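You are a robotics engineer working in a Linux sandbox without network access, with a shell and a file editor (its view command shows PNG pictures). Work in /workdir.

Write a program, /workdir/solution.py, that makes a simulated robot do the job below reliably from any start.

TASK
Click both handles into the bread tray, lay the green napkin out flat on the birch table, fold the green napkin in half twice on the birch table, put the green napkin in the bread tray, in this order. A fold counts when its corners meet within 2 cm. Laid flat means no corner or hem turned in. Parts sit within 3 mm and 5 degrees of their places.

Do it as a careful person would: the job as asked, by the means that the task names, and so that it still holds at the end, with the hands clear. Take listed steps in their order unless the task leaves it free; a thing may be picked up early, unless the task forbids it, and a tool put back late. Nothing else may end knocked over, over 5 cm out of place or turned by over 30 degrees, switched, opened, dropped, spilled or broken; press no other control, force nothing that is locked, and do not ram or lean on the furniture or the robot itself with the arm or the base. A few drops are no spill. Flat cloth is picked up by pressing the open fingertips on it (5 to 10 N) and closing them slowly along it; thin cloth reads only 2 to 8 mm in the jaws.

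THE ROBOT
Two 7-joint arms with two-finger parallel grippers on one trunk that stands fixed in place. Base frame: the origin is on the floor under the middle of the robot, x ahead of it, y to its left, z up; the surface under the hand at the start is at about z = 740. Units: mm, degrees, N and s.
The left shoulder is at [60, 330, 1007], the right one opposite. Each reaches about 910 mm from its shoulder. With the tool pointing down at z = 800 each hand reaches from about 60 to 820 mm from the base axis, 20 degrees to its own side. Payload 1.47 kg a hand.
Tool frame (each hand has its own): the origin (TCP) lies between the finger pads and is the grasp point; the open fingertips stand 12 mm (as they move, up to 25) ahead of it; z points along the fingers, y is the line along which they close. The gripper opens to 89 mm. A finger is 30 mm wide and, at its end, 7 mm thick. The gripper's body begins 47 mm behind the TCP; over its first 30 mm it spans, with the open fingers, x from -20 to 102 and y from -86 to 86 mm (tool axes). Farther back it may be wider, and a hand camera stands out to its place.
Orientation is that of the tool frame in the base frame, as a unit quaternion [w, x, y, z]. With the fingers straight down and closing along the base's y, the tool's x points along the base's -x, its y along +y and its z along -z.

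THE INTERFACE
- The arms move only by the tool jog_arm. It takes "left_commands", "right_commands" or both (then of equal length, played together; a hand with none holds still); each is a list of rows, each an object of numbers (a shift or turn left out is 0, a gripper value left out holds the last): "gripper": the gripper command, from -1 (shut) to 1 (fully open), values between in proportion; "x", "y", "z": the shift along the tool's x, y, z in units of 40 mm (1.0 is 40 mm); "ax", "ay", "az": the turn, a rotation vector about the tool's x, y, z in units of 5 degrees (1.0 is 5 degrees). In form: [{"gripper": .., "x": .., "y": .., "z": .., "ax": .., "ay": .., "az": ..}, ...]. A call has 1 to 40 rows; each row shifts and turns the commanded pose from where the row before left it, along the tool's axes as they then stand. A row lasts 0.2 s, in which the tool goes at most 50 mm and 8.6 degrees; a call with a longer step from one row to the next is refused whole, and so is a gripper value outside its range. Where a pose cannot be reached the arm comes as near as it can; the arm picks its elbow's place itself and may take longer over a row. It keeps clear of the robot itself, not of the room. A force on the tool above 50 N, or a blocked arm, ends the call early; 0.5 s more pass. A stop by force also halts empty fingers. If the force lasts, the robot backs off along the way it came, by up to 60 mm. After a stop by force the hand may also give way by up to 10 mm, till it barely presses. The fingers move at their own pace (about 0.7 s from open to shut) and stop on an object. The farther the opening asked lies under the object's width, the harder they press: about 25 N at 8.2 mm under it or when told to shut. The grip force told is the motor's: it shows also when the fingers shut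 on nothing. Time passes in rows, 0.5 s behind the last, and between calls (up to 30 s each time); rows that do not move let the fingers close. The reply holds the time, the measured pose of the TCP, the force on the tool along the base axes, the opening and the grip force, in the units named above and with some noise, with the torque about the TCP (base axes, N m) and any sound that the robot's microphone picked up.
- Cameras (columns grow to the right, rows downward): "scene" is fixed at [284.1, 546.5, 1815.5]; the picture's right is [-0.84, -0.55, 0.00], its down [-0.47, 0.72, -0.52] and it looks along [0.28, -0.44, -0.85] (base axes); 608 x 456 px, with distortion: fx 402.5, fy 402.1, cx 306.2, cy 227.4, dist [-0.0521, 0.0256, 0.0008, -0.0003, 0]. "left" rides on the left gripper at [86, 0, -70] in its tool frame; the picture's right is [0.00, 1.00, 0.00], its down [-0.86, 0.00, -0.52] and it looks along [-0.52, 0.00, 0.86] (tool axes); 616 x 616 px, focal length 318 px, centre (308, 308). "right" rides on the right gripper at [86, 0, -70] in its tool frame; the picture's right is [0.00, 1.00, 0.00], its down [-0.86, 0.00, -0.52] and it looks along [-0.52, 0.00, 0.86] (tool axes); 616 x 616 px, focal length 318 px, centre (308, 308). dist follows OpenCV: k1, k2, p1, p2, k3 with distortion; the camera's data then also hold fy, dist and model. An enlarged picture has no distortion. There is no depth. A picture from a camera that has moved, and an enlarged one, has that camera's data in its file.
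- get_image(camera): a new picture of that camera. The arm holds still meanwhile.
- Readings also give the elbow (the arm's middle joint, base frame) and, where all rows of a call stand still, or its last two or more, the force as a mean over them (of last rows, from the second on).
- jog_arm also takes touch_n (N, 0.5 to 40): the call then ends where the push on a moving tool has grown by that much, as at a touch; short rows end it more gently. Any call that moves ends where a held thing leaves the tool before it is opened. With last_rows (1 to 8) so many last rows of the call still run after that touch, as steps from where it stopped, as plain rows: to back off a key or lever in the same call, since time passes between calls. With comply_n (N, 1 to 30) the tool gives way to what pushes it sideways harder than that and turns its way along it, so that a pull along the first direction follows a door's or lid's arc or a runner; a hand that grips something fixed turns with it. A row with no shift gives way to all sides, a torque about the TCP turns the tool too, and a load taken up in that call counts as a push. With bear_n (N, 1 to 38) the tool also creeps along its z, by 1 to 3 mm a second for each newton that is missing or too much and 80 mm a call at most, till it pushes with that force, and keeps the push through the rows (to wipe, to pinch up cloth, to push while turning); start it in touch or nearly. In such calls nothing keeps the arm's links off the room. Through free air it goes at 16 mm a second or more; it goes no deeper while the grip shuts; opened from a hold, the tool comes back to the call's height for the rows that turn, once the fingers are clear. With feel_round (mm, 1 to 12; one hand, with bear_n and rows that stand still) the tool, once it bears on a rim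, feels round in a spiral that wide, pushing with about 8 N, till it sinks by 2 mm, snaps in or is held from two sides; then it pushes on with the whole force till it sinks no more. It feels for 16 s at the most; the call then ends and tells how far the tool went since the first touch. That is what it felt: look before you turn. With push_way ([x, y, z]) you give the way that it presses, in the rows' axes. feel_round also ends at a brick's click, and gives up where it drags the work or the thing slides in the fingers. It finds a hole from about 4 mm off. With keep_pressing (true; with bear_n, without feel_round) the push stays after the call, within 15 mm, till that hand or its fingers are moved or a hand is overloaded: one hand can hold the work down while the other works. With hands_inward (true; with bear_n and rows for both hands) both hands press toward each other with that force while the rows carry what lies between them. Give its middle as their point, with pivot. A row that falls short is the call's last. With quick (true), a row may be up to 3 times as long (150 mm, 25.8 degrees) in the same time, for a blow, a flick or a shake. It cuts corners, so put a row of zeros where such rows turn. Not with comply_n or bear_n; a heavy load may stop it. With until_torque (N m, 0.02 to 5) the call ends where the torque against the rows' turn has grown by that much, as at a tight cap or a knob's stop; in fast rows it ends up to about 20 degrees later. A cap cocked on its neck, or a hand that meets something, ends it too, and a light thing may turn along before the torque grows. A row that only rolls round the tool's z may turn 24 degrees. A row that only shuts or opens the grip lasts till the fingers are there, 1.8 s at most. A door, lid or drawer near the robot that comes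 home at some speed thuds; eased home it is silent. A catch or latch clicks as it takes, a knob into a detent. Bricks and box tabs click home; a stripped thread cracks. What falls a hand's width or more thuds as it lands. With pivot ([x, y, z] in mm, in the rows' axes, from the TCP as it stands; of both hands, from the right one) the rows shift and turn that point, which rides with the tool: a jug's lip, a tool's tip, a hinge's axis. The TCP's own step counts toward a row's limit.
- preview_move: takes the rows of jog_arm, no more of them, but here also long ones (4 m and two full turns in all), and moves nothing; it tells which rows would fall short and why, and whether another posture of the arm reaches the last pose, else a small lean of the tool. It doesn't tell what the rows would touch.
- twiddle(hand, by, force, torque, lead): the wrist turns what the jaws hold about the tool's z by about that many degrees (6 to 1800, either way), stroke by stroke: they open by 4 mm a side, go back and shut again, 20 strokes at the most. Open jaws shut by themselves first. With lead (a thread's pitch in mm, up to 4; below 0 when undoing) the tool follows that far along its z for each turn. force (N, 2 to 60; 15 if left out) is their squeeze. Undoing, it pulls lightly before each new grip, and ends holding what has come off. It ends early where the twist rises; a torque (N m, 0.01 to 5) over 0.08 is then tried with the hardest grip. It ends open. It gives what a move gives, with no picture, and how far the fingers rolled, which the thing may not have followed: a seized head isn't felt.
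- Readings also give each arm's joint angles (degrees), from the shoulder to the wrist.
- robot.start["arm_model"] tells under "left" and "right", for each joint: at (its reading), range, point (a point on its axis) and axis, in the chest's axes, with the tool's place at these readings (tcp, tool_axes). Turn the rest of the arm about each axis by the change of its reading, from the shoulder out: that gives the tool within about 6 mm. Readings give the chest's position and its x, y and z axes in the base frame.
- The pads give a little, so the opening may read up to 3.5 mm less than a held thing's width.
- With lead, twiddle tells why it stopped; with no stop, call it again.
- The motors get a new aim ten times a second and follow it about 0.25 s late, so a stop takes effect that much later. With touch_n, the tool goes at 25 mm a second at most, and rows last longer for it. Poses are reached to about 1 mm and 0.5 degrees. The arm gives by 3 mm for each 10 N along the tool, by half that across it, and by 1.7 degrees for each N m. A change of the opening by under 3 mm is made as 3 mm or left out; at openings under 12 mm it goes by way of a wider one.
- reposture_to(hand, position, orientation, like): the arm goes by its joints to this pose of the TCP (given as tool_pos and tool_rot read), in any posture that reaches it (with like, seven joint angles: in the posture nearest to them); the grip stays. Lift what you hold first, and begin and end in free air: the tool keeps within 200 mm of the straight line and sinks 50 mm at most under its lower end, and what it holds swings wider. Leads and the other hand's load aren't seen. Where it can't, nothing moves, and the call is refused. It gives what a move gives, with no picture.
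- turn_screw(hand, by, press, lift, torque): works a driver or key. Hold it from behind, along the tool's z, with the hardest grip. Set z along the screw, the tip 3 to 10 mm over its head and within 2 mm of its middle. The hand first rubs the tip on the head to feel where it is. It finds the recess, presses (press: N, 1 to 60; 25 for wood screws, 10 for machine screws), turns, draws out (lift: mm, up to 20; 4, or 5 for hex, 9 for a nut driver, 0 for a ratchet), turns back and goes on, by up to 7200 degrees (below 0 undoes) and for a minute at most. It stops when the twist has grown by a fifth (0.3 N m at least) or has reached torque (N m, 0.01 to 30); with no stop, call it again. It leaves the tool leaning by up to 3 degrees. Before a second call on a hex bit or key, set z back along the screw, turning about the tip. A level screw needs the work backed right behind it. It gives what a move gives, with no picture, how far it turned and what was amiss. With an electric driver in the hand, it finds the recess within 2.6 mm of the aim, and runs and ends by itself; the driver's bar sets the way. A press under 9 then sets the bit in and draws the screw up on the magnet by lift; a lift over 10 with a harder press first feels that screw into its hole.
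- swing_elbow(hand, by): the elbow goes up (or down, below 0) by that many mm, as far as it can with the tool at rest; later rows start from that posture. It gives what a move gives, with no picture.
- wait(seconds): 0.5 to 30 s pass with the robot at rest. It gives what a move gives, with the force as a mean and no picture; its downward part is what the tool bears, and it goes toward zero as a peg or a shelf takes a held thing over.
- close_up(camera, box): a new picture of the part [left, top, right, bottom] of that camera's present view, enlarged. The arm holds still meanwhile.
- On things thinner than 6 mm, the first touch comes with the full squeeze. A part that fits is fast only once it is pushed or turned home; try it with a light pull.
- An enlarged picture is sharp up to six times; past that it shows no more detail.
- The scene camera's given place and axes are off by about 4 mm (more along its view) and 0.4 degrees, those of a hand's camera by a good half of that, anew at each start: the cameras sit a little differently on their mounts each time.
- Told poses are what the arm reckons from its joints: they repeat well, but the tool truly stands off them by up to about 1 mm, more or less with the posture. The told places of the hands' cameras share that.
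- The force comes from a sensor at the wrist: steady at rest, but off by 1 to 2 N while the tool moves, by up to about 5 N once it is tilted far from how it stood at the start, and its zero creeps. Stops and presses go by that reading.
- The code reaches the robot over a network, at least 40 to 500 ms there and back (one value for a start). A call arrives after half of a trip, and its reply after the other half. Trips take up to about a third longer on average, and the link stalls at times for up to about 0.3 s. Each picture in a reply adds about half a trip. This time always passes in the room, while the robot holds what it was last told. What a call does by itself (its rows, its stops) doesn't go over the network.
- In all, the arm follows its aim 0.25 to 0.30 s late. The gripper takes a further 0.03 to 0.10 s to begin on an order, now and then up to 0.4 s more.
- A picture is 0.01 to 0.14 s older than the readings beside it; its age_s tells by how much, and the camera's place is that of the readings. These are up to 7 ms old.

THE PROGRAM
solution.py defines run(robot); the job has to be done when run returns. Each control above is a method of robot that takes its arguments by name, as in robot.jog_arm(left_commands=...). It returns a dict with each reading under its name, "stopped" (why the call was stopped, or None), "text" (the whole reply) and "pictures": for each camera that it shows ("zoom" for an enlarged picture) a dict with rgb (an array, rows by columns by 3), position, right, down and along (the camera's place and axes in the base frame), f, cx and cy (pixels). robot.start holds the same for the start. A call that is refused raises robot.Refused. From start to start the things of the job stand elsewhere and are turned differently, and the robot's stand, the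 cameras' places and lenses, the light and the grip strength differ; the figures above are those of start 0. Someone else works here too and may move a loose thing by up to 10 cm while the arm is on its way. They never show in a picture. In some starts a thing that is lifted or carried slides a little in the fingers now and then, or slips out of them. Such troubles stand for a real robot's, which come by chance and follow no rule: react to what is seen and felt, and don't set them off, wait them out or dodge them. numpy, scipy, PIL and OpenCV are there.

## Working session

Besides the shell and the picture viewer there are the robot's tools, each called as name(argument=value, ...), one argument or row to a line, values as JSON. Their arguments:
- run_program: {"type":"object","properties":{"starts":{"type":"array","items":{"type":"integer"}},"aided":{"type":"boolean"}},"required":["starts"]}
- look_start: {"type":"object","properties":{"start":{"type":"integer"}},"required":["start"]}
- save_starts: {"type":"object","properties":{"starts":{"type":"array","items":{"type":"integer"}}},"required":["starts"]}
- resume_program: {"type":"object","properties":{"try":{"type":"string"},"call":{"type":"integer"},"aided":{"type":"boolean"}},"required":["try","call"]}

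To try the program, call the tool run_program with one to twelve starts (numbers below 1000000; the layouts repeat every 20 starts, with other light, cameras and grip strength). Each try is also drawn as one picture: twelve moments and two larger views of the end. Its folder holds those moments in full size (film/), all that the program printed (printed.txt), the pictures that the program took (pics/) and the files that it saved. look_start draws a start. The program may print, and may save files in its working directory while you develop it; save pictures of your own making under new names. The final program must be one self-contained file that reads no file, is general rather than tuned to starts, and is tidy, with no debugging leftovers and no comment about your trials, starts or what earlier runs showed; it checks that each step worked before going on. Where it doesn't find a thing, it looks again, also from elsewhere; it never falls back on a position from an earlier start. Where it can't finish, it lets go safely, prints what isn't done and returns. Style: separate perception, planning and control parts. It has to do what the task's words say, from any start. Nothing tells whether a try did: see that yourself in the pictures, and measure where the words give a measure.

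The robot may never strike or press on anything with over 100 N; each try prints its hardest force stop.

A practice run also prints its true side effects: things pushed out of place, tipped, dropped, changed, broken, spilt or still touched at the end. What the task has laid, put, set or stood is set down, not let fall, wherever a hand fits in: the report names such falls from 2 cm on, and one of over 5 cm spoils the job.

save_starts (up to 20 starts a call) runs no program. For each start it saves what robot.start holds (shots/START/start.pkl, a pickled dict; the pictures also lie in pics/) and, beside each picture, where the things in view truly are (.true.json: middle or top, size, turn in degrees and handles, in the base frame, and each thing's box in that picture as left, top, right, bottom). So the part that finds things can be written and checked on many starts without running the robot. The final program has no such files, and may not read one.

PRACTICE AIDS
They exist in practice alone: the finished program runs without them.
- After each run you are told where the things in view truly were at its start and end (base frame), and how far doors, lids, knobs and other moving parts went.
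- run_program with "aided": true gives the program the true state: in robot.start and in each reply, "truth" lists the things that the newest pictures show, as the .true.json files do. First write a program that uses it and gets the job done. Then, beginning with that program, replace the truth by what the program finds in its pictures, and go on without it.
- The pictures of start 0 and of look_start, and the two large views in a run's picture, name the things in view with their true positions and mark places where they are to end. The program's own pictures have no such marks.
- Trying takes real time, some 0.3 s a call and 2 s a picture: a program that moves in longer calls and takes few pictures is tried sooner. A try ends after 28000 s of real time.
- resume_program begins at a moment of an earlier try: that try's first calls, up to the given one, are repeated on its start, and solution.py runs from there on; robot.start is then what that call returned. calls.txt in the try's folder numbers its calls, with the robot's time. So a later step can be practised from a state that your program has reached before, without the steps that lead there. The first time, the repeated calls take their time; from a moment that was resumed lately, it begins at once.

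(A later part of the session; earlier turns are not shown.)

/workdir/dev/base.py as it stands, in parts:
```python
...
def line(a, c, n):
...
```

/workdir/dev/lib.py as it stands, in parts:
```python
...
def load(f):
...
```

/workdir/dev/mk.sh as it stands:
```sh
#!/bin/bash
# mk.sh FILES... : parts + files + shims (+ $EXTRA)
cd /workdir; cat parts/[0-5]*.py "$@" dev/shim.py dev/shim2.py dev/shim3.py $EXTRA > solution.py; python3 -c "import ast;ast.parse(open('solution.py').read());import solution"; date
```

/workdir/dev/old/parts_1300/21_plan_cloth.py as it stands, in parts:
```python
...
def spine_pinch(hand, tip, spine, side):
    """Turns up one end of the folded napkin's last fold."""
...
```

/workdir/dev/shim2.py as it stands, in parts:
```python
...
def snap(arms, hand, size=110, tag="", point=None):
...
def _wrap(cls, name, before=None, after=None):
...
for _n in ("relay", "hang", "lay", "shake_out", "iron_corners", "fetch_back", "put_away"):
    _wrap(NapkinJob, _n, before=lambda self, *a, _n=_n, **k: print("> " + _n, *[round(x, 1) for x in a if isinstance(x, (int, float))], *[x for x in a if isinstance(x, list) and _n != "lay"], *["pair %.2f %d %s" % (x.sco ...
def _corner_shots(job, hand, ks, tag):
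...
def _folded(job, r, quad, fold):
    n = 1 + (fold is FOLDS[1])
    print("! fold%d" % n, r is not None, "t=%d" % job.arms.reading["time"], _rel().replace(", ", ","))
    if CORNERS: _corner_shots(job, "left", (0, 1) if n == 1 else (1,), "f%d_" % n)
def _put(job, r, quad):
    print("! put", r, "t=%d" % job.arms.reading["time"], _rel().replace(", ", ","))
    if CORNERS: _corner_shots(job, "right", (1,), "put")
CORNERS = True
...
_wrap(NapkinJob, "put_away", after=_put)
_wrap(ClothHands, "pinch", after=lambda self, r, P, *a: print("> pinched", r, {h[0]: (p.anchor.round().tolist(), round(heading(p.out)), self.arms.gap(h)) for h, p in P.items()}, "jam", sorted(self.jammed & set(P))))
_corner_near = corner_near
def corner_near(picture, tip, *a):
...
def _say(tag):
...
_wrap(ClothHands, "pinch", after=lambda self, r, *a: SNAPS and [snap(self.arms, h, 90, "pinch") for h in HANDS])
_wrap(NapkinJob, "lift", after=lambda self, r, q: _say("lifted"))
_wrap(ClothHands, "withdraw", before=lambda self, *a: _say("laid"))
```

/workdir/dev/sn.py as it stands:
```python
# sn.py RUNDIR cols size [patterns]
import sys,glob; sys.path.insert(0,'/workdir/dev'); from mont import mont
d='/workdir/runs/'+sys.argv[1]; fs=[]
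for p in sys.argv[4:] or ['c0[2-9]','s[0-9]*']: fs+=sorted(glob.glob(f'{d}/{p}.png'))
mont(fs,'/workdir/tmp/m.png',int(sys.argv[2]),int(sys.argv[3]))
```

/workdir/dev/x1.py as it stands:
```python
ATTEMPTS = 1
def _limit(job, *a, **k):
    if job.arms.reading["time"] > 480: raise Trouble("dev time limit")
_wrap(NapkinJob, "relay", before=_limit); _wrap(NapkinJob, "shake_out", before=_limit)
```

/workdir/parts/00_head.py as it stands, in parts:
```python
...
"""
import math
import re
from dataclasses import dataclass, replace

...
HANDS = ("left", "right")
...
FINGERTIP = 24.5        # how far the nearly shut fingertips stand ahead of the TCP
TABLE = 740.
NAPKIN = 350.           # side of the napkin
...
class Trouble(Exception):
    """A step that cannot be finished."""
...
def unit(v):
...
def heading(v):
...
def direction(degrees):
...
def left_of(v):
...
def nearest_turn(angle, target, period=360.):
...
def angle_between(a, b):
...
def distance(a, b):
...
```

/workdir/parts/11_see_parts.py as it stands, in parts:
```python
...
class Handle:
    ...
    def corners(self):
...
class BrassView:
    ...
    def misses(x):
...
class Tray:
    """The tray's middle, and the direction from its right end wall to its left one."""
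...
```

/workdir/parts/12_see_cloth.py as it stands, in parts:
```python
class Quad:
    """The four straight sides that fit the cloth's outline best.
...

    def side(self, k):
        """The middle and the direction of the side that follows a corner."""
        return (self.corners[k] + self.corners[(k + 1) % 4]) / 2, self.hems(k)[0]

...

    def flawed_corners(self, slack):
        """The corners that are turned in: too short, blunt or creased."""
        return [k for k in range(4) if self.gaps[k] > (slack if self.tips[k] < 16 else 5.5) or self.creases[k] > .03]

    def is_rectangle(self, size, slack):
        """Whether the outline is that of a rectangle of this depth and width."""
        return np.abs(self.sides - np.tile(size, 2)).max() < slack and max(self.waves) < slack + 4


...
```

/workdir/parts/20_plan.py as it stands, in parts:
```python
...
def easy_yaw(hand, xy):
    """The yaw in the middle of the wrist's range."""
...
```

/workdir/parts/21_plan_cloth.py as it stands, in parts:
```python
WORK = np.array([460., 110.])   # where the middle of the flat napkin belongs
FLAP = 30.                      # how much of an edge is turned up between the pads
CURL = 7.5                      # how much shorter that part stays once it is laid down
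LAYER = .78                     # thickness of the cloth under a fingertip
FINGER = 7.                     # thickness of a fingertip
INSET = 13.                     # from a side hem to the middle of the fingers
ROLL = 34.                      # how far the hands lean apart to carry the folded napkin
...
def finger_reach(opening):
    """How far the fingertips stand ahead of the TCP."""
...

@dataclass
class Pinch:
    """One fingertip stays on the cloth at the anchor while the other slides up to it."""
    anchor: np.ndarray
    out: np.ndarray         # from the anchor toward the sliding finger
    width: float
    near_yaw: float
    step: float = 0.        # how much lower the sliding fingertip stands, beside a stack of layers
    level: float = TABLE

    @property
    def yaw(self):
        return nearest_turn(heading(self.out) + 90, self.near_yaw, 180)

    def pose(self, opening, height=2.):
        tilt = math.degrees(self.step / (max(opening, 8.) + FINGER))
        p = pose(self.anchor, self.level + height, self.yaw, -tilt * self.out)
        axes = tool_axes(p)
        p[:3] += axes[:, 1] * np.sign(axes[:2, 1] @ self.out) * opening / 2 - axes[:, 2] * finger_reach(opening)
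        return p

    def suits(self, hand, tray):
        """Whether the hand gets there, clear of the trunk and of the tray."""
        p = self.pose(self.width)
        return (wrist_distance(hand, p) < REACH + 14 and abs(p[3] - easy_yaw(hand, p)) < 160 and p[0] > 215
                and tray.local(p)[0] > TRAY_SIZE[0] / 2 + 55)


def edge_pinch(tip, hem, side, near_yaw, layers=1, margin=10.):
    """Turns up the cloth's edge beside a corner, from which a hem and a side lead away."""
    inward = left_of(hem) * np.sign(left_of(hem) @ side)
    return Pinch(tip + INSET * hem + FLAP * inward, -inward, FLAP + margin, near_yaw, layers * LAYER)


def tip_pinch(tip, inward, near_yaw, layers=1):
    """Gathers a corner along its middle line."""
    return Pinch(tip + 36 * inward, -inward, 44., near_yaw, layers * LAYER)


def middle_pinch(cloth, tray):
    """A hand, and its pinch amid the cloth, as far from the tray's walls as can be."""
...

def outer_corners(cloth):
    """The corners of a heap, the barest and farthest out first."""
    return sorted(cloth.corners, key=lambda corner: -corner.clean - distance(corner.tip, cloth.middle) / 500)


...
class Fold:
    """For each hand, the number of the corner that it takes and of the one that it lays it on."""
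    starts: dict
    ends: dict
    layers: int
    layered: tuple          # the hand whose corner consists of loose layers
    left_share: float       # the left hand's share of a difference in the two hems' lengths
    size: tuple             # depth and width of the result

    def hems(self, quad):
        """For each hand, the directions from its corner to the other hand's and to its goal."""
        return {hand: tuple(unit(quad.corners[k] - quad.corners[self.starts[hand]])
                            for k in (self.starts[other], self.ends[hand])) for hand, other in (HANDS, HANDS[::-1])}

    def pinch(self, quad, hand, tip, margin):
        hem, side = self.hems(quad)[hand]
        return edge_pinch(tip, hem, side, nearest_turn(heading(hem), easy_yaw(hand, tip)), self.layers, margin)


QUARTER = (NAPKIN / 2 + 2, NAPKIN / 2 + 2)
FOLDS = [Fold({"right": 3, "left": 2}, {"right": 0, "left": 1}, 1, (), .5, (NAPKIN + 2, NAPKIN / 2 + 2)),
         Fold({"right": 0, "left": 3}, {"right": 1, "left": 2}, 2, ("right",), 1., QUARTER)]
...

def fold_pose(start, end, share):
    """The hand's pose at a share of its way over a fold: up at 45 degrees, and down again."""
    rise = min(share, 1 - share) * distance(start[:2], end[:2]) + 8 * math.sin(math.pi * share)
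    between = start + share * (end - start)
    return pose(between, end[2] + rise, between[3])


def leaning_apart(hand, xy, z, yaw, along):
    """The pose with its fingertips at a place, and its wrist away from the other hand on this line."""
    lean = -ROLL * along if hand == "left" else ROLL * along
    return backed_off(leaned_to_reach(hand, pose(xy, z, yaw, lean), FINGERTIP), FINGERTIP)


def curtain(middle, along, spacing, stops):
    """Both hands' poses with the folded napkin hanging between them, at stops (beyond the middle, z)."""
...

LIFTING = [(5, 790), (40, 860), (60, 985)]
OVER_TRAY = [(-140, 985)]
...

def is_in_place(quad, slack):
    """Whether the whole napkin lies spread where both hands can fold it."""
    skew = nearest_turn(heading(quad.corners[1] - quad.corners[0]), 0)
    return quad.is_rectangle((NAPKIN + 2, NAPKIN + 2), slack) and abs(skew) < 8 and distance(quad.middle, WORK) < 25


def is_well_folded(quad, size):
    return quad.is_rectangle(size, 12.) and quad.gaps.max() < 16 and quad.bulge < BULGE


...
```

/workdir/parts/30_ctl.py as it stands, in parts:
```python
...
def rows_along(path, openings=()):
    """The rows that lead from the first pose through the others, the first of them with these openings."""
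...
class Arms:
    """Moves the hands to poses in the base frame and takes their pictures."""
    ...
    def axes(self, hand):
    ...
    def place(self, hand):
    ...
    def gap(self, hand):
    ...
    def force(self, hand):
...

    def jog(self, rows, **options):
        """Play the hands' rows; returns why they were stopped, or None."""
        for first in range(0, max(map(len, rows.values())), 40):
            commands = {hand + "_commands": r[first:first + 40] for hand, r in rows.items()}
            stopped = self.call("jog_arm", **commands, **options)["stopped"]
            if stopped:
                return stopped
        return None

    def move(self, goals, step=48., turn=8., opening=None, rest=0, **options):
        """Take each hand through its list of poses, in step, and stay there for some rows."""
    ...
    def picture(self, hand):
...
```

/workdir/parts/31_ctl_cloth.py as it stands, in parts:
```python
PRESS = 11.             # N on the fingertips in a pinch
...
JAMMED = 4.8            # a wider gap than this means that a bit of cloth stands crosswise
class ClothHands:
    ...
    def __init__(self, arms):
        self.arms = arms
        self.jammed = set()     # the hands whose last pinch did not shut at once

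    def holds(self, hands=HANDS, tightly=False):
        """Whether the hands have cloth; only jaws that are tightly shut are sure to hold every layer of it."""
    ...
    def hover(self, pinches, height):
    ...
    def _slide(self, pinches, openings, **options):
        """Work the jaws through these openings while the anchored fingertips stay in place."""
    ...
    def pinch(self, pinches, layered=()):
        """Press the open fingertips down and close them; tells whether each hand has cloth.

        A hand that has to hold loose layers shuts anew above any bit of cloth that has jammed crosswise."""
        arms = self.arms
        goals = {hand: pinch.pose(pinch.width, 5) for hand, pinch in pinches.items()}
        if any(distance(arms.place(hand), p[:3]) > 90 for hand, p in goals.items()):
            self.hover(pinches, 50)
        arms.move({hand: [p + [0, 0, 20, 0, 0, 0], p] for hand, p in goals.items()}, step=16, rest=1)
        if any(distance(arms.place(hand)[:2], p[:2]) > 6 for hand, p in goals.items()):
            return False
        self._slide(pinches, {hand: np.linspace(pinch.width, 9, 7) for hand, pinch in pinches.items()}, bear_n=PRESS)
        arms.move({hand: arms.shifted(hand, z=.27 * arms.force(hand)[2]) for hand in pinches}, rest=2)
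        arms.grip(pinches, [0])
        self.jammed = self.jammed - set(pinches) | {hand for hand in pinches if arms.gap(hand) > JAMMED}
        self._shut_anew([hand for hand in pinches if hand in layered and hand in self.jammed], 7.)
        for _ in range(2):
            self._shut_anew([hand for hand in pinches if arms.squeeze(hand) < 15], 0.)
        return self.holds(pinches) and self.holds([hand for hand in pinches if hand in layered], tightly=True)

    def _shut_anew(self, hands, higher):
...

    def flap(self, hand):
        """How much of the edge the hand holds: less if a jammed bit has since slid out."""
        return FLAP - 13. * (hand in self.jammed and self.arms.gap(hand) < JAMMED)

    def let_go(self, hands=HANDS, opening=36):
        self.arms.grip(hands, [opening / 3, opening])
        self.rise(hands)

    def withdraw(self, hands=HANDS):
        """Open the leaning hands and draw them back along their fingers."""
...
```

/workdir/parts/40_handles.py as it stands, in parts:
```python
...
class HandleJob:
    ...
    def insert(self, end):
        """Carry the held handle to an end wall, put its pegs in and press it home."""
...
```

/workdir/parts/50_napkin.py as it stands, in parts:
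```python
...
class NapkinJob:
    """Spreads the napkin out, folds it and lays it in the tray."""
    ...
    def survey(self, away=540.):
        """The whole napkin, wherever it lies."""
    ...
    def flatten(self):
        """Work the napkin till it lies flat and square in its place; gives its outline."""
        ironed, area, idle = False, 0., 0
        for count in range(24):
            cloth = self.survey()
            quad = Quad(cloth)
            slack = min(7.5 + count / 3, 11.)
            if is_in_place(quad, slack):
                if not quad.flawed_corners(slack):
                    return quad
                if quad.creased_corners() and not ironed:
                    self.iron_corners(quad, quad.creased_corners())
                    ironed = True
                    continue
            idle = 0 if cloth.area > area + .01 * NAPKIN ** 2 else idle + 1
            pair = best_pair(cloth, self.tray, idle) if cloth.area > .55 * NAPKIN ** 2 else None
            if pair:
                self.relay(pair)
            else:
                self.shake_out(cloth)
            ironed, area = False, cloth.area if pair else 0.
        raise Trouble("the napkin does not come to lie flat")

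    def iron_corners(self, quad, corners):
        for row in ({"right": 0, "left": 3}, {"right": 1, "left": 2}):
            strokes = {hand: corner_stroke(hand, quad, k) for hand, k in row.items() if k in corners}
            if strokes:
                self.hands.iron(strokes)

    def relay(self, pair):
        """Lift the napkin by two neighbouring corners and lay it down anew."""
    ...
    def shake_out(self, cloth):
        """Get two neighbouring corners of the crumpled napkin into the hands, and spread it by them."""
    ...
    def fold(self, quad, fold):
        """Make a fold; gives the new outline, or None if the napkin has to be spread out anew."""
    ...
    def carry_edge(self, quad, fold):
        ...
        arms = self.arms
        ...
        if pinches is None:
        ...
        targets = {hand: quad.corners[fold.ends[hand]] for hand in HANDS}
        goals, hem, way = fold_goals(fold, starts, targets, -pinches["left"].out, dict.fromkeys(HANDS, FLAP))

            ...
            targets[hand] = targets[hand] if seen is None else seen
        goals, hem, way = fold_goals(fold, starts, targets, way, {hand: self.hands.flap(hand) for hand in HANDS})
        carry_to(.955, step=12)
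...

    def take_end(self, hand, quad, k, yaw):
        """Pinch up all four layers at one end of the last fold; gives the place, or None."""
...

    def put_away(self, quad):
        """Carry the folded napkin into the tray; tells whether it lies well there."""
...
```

View /workdir/tmp/m.png

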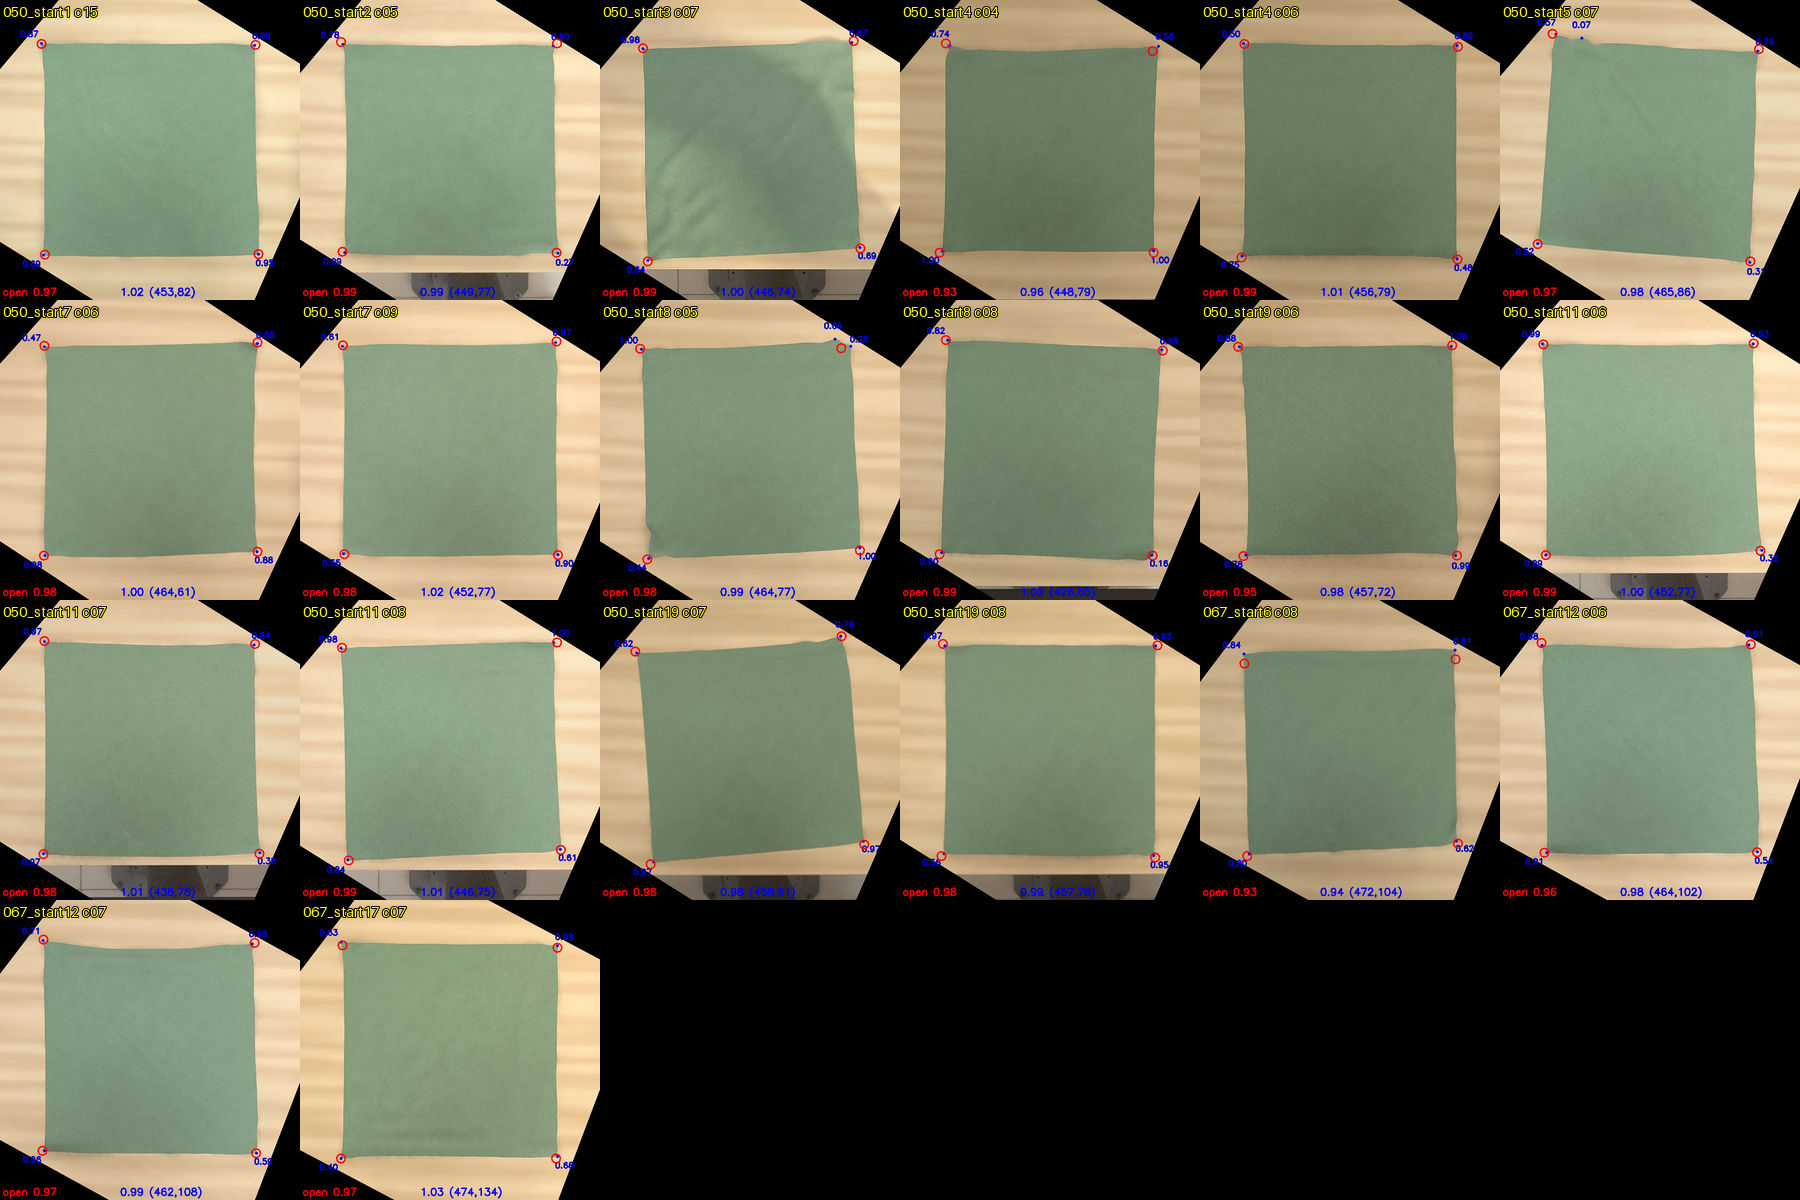

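```bash
cd /workdir; python3 - <<'E'
import sys; sys.path.insert(0,'dev'); from ed import F
with F('parts/12_see_cloth.py') as f:
    f.cut('    def side(self, k):','    def flawed_corners','')
    f.rep('''        return np.abs(self.sides - np.tile(size, 2)).max() < slack and max(self.waves) < slack + 4''',
'''        misses = self.sides.reshape(2, 2) - size
        return abs(misses.mean(0)).max() < slack and max(abs(misses).max(), *self.waves) < slack + 5''')
with F('parts/21_plan_cloth.py') as f:
    f.rep('''CURL = 7.5                      # how much shorter that part stays once it is laid down
''','')
    f.rep('''FLAP = 30.                      # how much of an edge is turned up between the pads''','''FLAP = 30.                      # how much of an edge is gathered between the pads''')
    f.rep('''    def suits(self, hand, tray):''','''    def sliding_share(self, force, moment):
        """The part of a press that the sliding fingertip bears, from the load on the tool (N, N mm)."""
        moment = moment - np.cross([0., 0., -finger_reach(self.width)], force)
        return .5 + left_of(moment) @ self.out / max(force[2], 4.) / (self.width + FINGER)

    def suits(self, hand, tray):''')
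    f.rep('''    """Gathers a corner along its middle line."""''','''    """Gathers a corner along a line that leads inward from it."""''')
    f.cut('@dataclass\nclass Pair','def outer_corners','''@dataclass
class Pair:
    """Two corners at the ends of one hem, one for each hand."""
    pinches: dict
    turn: float             # brings the hem abreast of the robot
    flips: bool             # whether the napkin is turned over when it is laid down again

    def suits(self, tray):
        return all(pinch.suits(hand, tray) for hand, pinch in self.pinches.items())


def pair_on(first, second):
    """The pair on the hem that runs anticlockwise between two corners (tip, next hem, last hem)."""
    along = second[0] - first[0]
    flips = along @ direction(65) < 0
    ends = [first, (second[0], second[2], second[1])]
    turn = nearest_turn(90 - heading(-along if flips else along), 0)
    pinches = {}
    for hand, yaw, (tip, hem, side) in zip(HANDS, (90 - turn, 270 - turn), ends if flips else ends[::-1]):
        if abs(yaw - easy_yaw(hand, tip)) > 152:
            yaw = nearest_turn(yaw, easy_yaw(hand, tip), 180)
        pinches[hand] = edge_pinch(tip, hem, side, yaw)
    return Pair(pinches, turn, flips)


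def best_pair(cloth, tray, sideways):
    """The neighbouring corners that look most like bare ones (on request only those of a side hem), or None."""
    best, best_score = None, -np.inf
    for first, second in itertools.permutations(cloth.corners, 2):
        along, run = second.tip - first.tip, (second.index - first.index) % len(cloth.outline)
        if not (250 < np.linalg.norm(along) < NAPKIN + 15 and run < NAPKIN + 35
                and max(angle_between(first.ahead, along), angle_between(second.back, -along)) < 35):
            continue
        pair = pair_on(*[(corner.tip, corner.ahead, corner.back) for corner in (first, second)])
        bare = min(first.clean, second.clean) + .3 * max(first.clean, second.clean)
        short = np.clip(NAPKIN - 4 - np.linalg.norm(along), 0, 30)
        score = bare - short / 45 - abs(pair.turn) / 900 + .4 * pair.flips
        if score > best_score and pair.suits(tray) and (abs(pair.turn) > 45 or not sideways):
            best, best_score = pair, score
    return best


def flipping_pair(quad, tray, sideways):
    """The pair on the near or the left hem of the spread napkin, or None."""
    pair = pair_on(*[(quad.corners[k], *quad.hems(k)) for k in ((2, 3) if sideways else (3, 0))])
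    return pair if pair.suits(tray) else None


''')
    f.rep('''    size: tuple             # depth and width of the result
''','''    landing: float          # how far beyond the fingers' goal the carried edge comes to lie
    size: tuple             # depth and width of the result
''')
    f.cut('FOLDS = [','def fold_pose','''FOLDS = [Fold({"right": 3, "left": 2}, {"right": 0, "left": 1}, 1, (), .5, 23., (NAPKIN + 2, NAPKIN / 2 + 2)),
         Fold({"right": 1, "left": 2}, {"right": 0, "left": 3}, 2, ("right",), 1., 32., QUARTER)]


def fold_goals(fold, pinches, targets):
    """The hands' poses that bring the carried edge onto the one between the targets, with its hem and way."""
    hem = unit(targets["right"] - targets["left"])
    way = -left_of(hem) * np.sign(left_of(hem) @ pinches["left"].out)
    spacing = distance(pinches["left"].anchor, pinches["right"].anchor) - 1
    spare = distance(targets["left"], targets["right"]) - 2 * INSET - spacing
    left = targets["left"] + (INSET + fold.left_share * spare) * hem - fold.landing * way
    return {hand: pose(left + along * hem, TABLE + FINGERTIP + 7, nearest_turn(heading(hem), pinches[hand].yaw, 180))
            for hand, along in zip(HANDS, (0, spacing))}, hem, way


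''')
    f.rep('''def leaning_apart(''','''def spine_pinch(hand, quad):
    """Gathers one end of the last fold, slanted so that the napkin hangs flat once the hands lean apart."""
    k = {"right": 1, "left": 2}[hand]
    spine, side = quad.hems(k) if hand == "right" else quad.hems(k)[::-1]
    inward = np.c_[side, spine] @ direction(ROLL)
    return tip_pinch(quad.corners[k], unit(inward), 180., 4)


def leaning_apart(''')
    f.rep('LIFTING = [(5, 790), (40, 860), (60, 985)]','LIFTING = [(-5, 790), (-40, 860), (-60, 985)]')
    f.cut('def is_in_place','def is_well_folded','''def is_spread(quad, slack):
    """Whether the whole napkin lies open where both hands can work on it."""
    skew = nearest_turn(heading(quad.corners[1] - quad.corners[0]), 0)
    return quad.is_rectangle((NAPKIN + 2, NAPKIN + 2), slack) and abs(skew) < 9 and distance(quad.middle, WORK + 5) < 34


''')
with F('parts/00_head.py') as f:
    f.rep('import math\n','import itertools\nimport math\n')
    f.rep('from dataclasses import dataclass, replace','from dataclasses import dataclass')
with F('parts/30_ctl.py') as f:
    f.rep('''    def jog(self''','''    def load(self, hand):
        """The force (N) and the moment (N mm) on the tool."""
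        return np.array([self.force(hand), 1000 * np.array(self.reading[hand + "_moment"])])

    def fingertips(self, hand):
        return self.place(hand) + FINGERTIP * self.axes(hand)[:, 2]

    def jog(self''')
with F('parts/31_ctl_cloth.py') as f:
    f.rep('''        self.jammed = set()     # the hands whose last pinch did not shut at once
''','')
    f.rep('''    def pinch(self''','''    def _level(self, pinches):
        """Press down on stacks of layers, and tilt each hand till both its fingertips bear."""
        arms = self.arms
        unloaded = {hand: arms.load(hand) for hand in pinches}
        arms.jog({hand: [{}] * 8 for hand in pinches}, bear_n=PRESS)
        for _ in range(3):
            lacks = {hand: .45 - pinch.sliding_share(*arms.load(hand) - unloaded[hand]) for hand, pinch in pinches.items()}
            if max(map(abs, lacks.values())) < .22:
                break
            rows = {}
            for hand, pinch in pinches.items():
                before = pinch.pose(pinch.width)
                pinch.step += 2.2 * np.clip(lacks[hand], -.5, .5)
                rows[hand] = rows_along([before] + [pinch.pose(pinch.width)] * 5)
            arms.jog(rows, bear_n=PRESS)

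    def pinch(self''')
    f.rep('''step=16, rest=1)
        if any(''','''step=16, rest=2)
        if any(''')
    f.rep('''            return False
        self._slide(''','''            return False
        if all(pinch.step > LAYER for pinch in pinches.values()):
            self._level(pinches)
        self._slide(''')
    f.rep('''        self.jammed = self.jammed - set(pinches) | {hand for hand in pinches if arms.gap(hand) > JAMMED}
        self._shut_anew([hand for hand in pinches if hand in layered and hand in self.jammed], 7.)
''','''        self._shut_anew([hand for hand in pinches if hand in layered and arms.gap(hand) > JAMMED], 7.)
''')
    f.cut('    def flap(self','    def let_go','')
with F('parts/50_napkin.py') as f:
    f.cut('        ironed, area, idle = False, 0., 0','    def iron_corners','''        ironed, area, idle = False, 0., 0
        for count in range(30):
            cloth = self.survey()
            quad = Quad(cloth)
            slack = min(8. + count / 3, 11.)
            flawed = quad.flawed_corners(slack)
            if is_spread(quad, slack + 1) and not flawed:
                return quad
            if is_spread(quad, 22.) and flawed and not ironed:
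                self.iron_corners(quad, flawed)
                ironed = True
                continue
            idle = 0 if cloth.area > area + .02 * NAPKIN ** 2 else idle + 1
            pair = is_spread(quad, 22.) and flipping_pair(quad, self.tray, idle % 3 == 2)
            if not pair and cloth.area > .55 * NAPKIN ** 2:
                pair = best_pair(cloth, self.tray, idle % 3 == 2)
            if pair:
                self.relay(pair)
            else:
                self.shake_out(cloth)
            ironed, area = False, max(area, cloth.area) if pair else 0.
        raise Trouble("the napkin does not come to lie flat")

''')
    f.rep('fold_goals(fold, starts, targets, -pinches["left"].out, dict.fromkeys(HANDS, FLAP))','fold_goals(fold, pinches, targets)')
    f.rep('fold_goals(fold, starts, targets, way, {hand: self.hands.flap(hand) for hand in HANDS})','fold_goals(fold, pinches, targets)')
    f.cut('    def take_end','    def put_away','''    def take_end(self, hand, quad):
        """Pinch up all four layers at one end of the last fold; gives the place, or None."""
        pinch, k = spine_pinch(hand, quad), {"right": 1, "left": 2}[hand]
        self.hands.hover({hand: pinch}, 50)
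        still_there = corner_near(self.arms.picture(hand), quad.corners[k], *quad.hems(k)) is not None
        if still_there and self.hands.pinch({hand: pinch}, [hand]):
            return pinch.anchor
        self.hands.let_go([hand])
        return None

    def lift(self, quad):
        """Hang the folded napkin up taut by both ends of its last fold; gives the hands' spacing, or None."""
        arms, along = self.arms, unit(quad.corners[2] - quad.corners[1])
        left = self.take_end("left", quad)
        if left is None:
            return None
        arms.move({"left": leaning_apart("left", left, TABLE + 16, arms.pose("left")[3], along)}, step=15, turn=6)
        right = self.take_end("right", quad)
        if right is None:
            self.hands.withdraw(["left"])
            return None
        middle, spacing = (left + right) / 2, distance(left, right) - 4
        arms.move(curtain(middle, along, spacing, LIFTING), step=20, turn=6, rest=2)
        arms.move(curtain(middle, along, spacing + 26, LIFTING[-1:]), step=1.2, touch_n=2.5)
        if self.hands.holds():
            return distance(arms.fingertips("left"), arms.fingertips("right")) - 3
        arms.move(curtain(middle, along, spacing, [*LIFTING[1::-1], (0, 766)]), step=20)
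        self.hands.withdraw()
        return None

''')
with F('dev/shim2.py') as f:
    f.rep('''"pair %.2f %d %s" % (x.score, x.turn, x.hem)''','''"pair %d %s" % (x.turn, ("side" if abs(x.turn) > 45 else "") + ("flip" if x.flips else "same"))''')
    f.rep(''', "jam", sorted(self.jammed & set(P))))''',''', "steps", [round(p.step, 1) for p in P.values()]))''')
    f.rep('''(0, 1) if n == 1 else (1,)''','''(0, 1) if n == 1 else (0,)''')
    f.rep('''"right", (1,), "put"''','''"right", (0,), "put"''')
    f.rep('''after=lambda self, r, q: _say("lifted"))''','''after=lambda self, r, q: _say("lifted %s" % (r and round(r))))''')
E
grep -n "replace\|\.side(" parts/*.py | head; cat dev/mock2.py | head -70
```

```text
import sys; sys.path.insert(0,'/workdir/dev'); from mock import *
import inspect
tri=[[290,-150],[540,80],[290,300]]; sq=[[285,-65],[637,-65],[637,287],[285,287]]; h1=[[285,-65],[637,-65],[637,112],[285,112]]; h2=[[460,-65],[637,-65],[637,112],[460,112]]
intray=[[290,-570],[467,-570],[467,-393],[290,-393]]
state=dict(shape=heap)
class M(Mock):
    def get_image(s,camera):
        st=[f.function for f in inspect.stack()]
        sh=wedge if 'take_tip' in st else tri if 'take_neighbour' in st else state['shape']
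        s.shapes=[sh]; return Mock.get_image(s,camera)
def after(cls,name,*shapes):
    f=getattr(cls,name); it=iter(shapes)
    def g(*a,**k):
        r=f(*a,**k); state['shape']=next(it); return r
    setattr(cls,name,g)
N=S.NapkinJob
after(N,'shake_out',flat,flat,flat); after(N,'relay',sq,sq); after(N,'carry_edge',h1,h2,h1,h2); after(N,'lift',intray,intray)
S.finger_offset=lambda *a: 0.
S.cloth_left=lambda *a: False
verdicts=iter([False,True]); f=S.lies_in_tray; S.lies_in_tray=lambda *a: (print('in tray',f(*a)),next(verdicts))[1]
S.find_tray=lambda *a: S.Tray(np.array([379.,-484]),np.array([0,1.]))
def hrun(self): self.overview([450,-410])
S.HandleJob.run=hrun
os.makedirs('/workdir/tmp/mock',exist_ok=True); os.chdir('/workdir/tmp/mock'); S.run(M([heap],1))
```

```bash
cd /workdir; sed -i 's/h2=\[\[460,-65\],\[637,-65\],\[637,112\],\[460,112\]\]/h2=[[285,-65],[462,-65],[462,112],[285,112]]/' dev/mock2.py; bash dev/mk.sh; python3 dev/mock2.py | tail -8 | cut -c1-200; grep -c "" tmp/mock/log.txt; grep -iE "short|range|unreach|Traceback|Error" tmp/mock/log.txt | head; cat > dev/e43.py <<'E'


def run(robot):
    global SNAPS
    SNAPS = False
    arms = Arms(robot); tray = Tray(np.array([409., -388.]), direction(85))
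    job = NapkinJob(arms, tray); H = job.hands
    job.last_seen = np.array([540., 0.])
    _wrap(NapkinJob, "lift", after=lambda self, r, q: [snap(self.arms, h, 260, "hang", self.arms.fingertips(h) - [0, 0, 50]) for h in HANDS])
    job.put_away(Quad(job.survey(340.)))
E
bash dev/mk.sh dev/e43.py
```

```text
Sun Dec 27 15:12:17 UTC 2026
real 4 s; ! flat t=124 ! fold1 True t=160  ! fold2 True t=197  ! put False t=245  ! flat t=308 ! fold1 True t=344  ! fold2 True t=380  ! put True t=429 
304
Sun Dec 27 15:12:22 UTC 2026
```

resume_program(
  try="058_start2",
  call=165,
  aided=true,
)

```text
start 2: the program ran to its end; ended at 436 s after 31 calls; force stops 0; side effects: none; picture: runs/069_start2/film.png
truly, at the start (base frame, mm): bread tray middle [408.0, -388.0, 756.0], turned -95.0 degrees; brass handle middle [631.0, -459.0, 779.0], turned -175.0 degrees; brass handle middle [620.0, -339.0, 779.0], turned -175.0 degrees; green napkin middle [501.0, 321.0, 761.0], its own corners [[408.0, 286.0, 741.0], [465.0, 387.0, 741.0], [472.0, 339.0, 752.0], [552.0, 218.0, 741.0]], 21% lying open; birch table top [646.0, -330.0, 740.0], turned -90.0 degrees; bread tray top [408.0, -388.0, 748.0], turned -95.0 degrees
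truly, at the end (base frame, mm): bread tray middle [409.0, -388.0, 756.0], turned -95.0 degrees; brass handle middle [398.0, -516.0, 785.0], turned -95.0 degrees; brass handle middle [419.0, -260.0, 785.0], turned -94.0 degrees; green napkin middle [375.0, -378.0, 756.0], its own corners [[504.0, -482.0, 749.0], [500.0, -479.0, 771.0], [412.0, -346.0, 749.0], [416.0, -342.0, 749.0]], 35% lying open; birch table top [646.0, -330.0, 740.0], turned -90.0 degrees; bread tray top [409.0, -388.0, 748.0], turned -95.0 degrees; handle block middle [625.0, -399.0, 753.0], turned -85.0 degrees
real 431 s; ! put False t=434 [[4,4,0]] [[-4,3,22]]
```

```bash
cd /workdir; sed -e 's/jog_arm//' -e 's/, /,/g' -e 's/ | r \[380[^|]*T/ T/' runs/069_start2/log.txt | grep -v "^> corner" | cut -c1-250 | tail -n +4; python3 dev/sn.py 069_start2 4 400
```

```text
> put_away
> before 21 [[-12,-6,16],[-9,-8,0],[-6,-4,0]] [638,-86,741] [88.8,69.6]
    #4 t=370.5   | l [619.1,75.7,811.4,123.8,-3.0,-2.2] F[-0.6,-0.5,-0.1] M[0.06,-0.08,0.0] g43.7/0 T [[638,-86,741],[626,-92,757],[629,-94,741],[632,-90,741]]
    #6 t=373.1   | l [618.6,75.2,766.1,123.8,-2.9,-1.7] F[-0.4,-0.4,0.2] M[0.04,-0.09,-0.01] g43.7/0 T [[638,-86,741],[626,-92,757],[629,-94,741],[632,-90,741]]
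    #7 t=375.6  {'bear_n': 11.0} | l [620.0,74.7,763.7,123.9,-2.6,-1.7] F[-2.8,2.3,9.3] M[0.05,-0.07,0.03] g44.4/2 T [[638,-87,741],[627,-93,756],[629,-94,741],[632,-90,741]]
    #8 t=379.4  {'bear_n': 11.0} | l [612.4,69.1,765.3,124.5,-8.5,-6.0] F[3.1,3.3,10.5] M[0.15,-0.17,-0.03] g9.2/2 T [[638,-87,741],[629,-91,756],[629,-94,741],[632,-91,741]]
    #9 t=380.9   | l [609.9,67.6,765.5,124.0,-8.7,-6.3] F[2.4,0.8,6.4] M[0.1,-0.14,-0.04] g8.9/1 T [[638,-88,741],[628,-92,755],[629,-94,741],[632,-91,741]]
    #10 t=386.7   | l [608.4,65.5,765.1,124.0,-8.8,-6.4] F[-0.2,0.2,7.0] M[-0.05,-0.07,-0.01] g2.2/9 T [[638,-87,741],[629,-90,756],[629,-94,741],[632,-91,741]]
    #11 t=389.6   | l [608.4,65.4,766.0,123.9,-9.0,-6.4] F[-0.6,-0.2,1.2] M[-0.02,-0.08,0.0] g1.9/20 T [[638,-88,741],[630,-89,755],[629,-94,741],[632,-91,741]]
> pinched True {'l': ([600.0,62.0],34,1.9)} steps [3.1]
> end left 16 [[-8,-1,14],[-9,-6,0],[-6,-3,0]] [638,-88,741] [1.9,69.6]
    #12 t=391.5   | l [597.2,76.9,770.9,123.9,0.2,-33.6] F[-0.6,0.6,-0.2] M[-0.11,-0.1,0.05] g1.9/21 T [[638,-88,741],[630,-87,756],[629,-94,741],[632,-91,741]]
    #13 t=394.6   | r [620.8,-89.6,810.5,236.1,-3.2,1.9] F[0.1,-0.3,-1.1] M[0.03,0.0,0.01] g43.7/0 T [[638,-88,741],[630,-87,756],[629,-94,741],[632,-91,741]]
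    #15 t=397.3   | r [621.6,-88.0,767.5,236.1,-2.7,1.8] F[0.0,-0.2,-0.6] M[0.06,-0.05,0.02] g43.7/0 T [[638,-88,741],[628,-87,758],[629,-94,741],[632,-91,741]]
    #16 t=399.8  {'bear_n': 11.0} | r [622.6,-87.3,764.9,235.9,-2.5,1.8] F[-2.2,-1.8,9.4] M[-0.08,0.11,0.03] g44.4/2 T [[639,-87,742],[629,-86,756],[630,-94,740],[632,-91,741]]
    #17 t=403.4  {'bear_n': 11.0} | r [612.4,-79.2,766.6,236.5,-8.2,6.4] F[2.9,-2.6,10.2] M[0.15,0.11,0.02] g6.3/3 T [[618,-68,741],[614,-74,770],[613,-78,740],[615,-74,741]]
    #18 t=404.9   | r [612.3,-78.9,767.3,236.5,-8.5,6.3] F[1.5,-0.4,7.6] M[0.03,-0.04,0.01] g5.5/2 T [[617,-68,742],[614,-74,771],[619,-83,740],[617,-75,741]]
    #19 t=406.2   | r [610.7,-77.9,767.1,236.5,-8.8,6.4] F[0.4,0.2,7.7] M[0.08,-0.04,0.04] g2.2/23 T [[614,-66,743],[614,-74,771],[618,-83,740],[614,-74,741]]
> pinched True {'r': ([601.0,-75.0],-34,2.2)} steps [3.1]
> end right 33 [[0,-8,28],[4,-17,-3],[0,-8,-2]] [614,-66,743] [1.9,2.2]
    #20 t=411.2   | l [540.0,73.9,1005.0,90.8,0.3,-34.0] F[-0.8,0.8,-0.5] M[-0.15,-0.06,0.05] g1.9/20 | r [540.7,-88.4,999.7,270.3,-0.5,33.8] F[-0.0,-0.3,-0.5] M[0.11,0.05,0.01] g2.2/22 T [[541,-65,986],[540,-87,1006],[624,-88,741],[624,-84,742]]
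    #21 t=414.4  {'touch_n': 2.5} | l [540.7,83.9,1005.3,90.9,0.3,-34.2] F[-0.5,-0.3,-0.6] M[-0.13,-0.07,0.05] g1.9/21 | r [541.7,-98.0,1004.8,270.3,-0.5,33.8] F[0.2,0.9,-0.5] M[0.06,0.05,0.03] g2.2/23 stopped in row 12 (right hand): the force on the
> lifted 151 [[1,5,1]] [[-1,-22,20]] [542,-74,991] [1.9,2.2]
    #24 t=420.1   | l [277.0,-283.2,1003.2,83.8,-3.5,-33.7] F[-0.7,-0.2,-0.9] M[-0.13,-0.08,0.08] g1.9/21 | r [262.4,-464.1,1002.0,264.4,3.4,34.0] F[-0.1,-0.0,-0.8] M[0.07,0.02,0.02] g2.2/23 T [[265,-440,988],[262,-462,1009],[399,-351,749],[400,-350,
    #25 t=425.7   | l [486.9,-306.9,796.5,83.8,-3.5,-33.6] F[-0.6,0.6,-0.6] M[-0.14,-0.06,0.07] g1.9/21 | r [467.9,-484.3,797.5,264.0,3.7,34.2] F[0.2,-0.4,-0.6] M[0.12,0.06,0.05] g2.2/23 T [[471,-461,784],[468,-483,804],[412,-346,749],[417,-342,749]]
> laid 160 [[-3,-22,20],[-59,115,-35],[-54,119,-35]] [471,-461,784] [1.9,2.2]
    #26 t=427.4   | l [486.9,-306.7,796.7,83.8,-3.5,-33.6] F[-0.6,0.6,-0.5] M[-0.13,-0.06,0.05] g25.9/0 | r [467.8,-484.2,797.7,264.0,3.7,34.2] F[0.2,-0.4,-0.5] M[0.08,0.08,0.07] g26.3/0 T [[504,-482,749],[500,-479,771],[412,-346,749],[416,-342,749]]
    #27 t=429.8   | l [490.7,-272.5,967.1,83.8,-3.5,-33.6] F[0.0,0.6,-0.5] M[-0.13,0.0,0.01] g25.9/0 | r [463.9,-515.8,967.8,263.9,3.9,33.9] F[0.0,-0.1,0.0] M[0.04,0.02,0.03] g26.3/0 T [[504,-482,749],[500,-479,771],[412,-346,749],[416,-342,749]]
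    #28 t=434.3   | l [379.8,380.2,1016.9,170.0,0.1,-0.5] F[-0.4,-0.1,-0.1] M[0.01,-0.06,0.0] g25.9/0 | r [345.1,-378.8,1029.1,170.5,14.4,-2.5] F[-0.3,-0.5,-0.6] M[0.08,-0.07,0.02] g88.8/0 T [[504,-482,749],[500,-479,771],[412,-346,749],[416,-342,749
c02 right area 0.36 true [[504,-482,749],[500,-479,771],[412,-346,749],[416,-342,749]] 0.35
q  t=434 [[298,-416],[505,-564],[517,-327],[216,-260]] sides [255. 237. 309. 176.] gaps [ 1. 77.  2. 42.] waves [36. 35. 83. 27.] cr [52. 25. 22. 56.] bulge 50
! put False t=434 [[4,4,0]] [[-4,3,22]]
```

View /workdir/tmp/m.png

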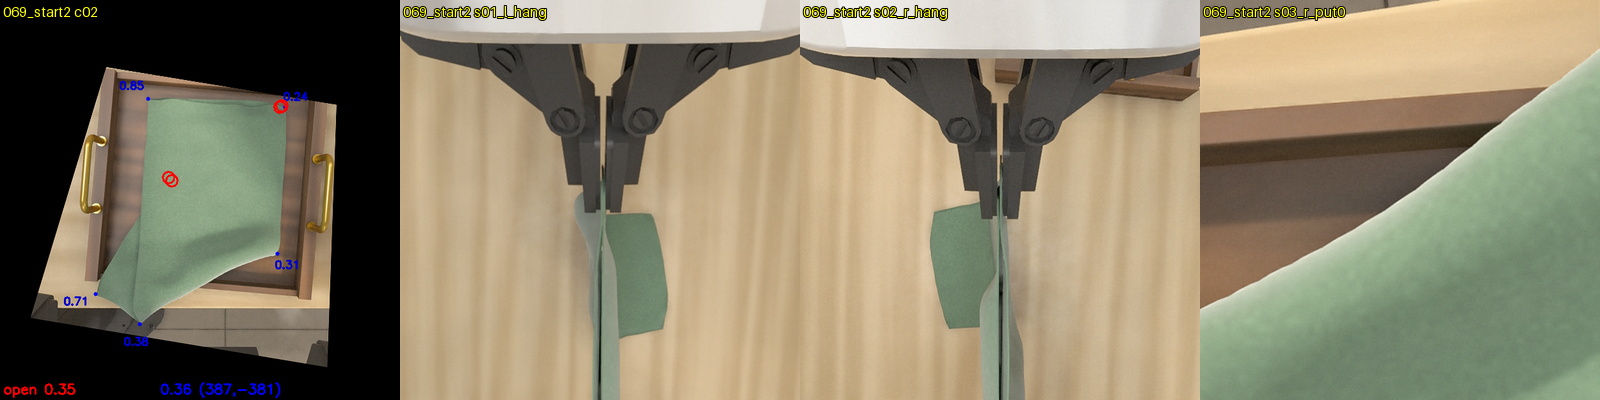

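```bash
cd /workdir; sed -i 's/> 480/> 500/' dev/x1.py; EXTRA=dev/x1.py bash dev/mk.sh
```

```text
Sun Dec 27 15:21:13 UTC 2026
```

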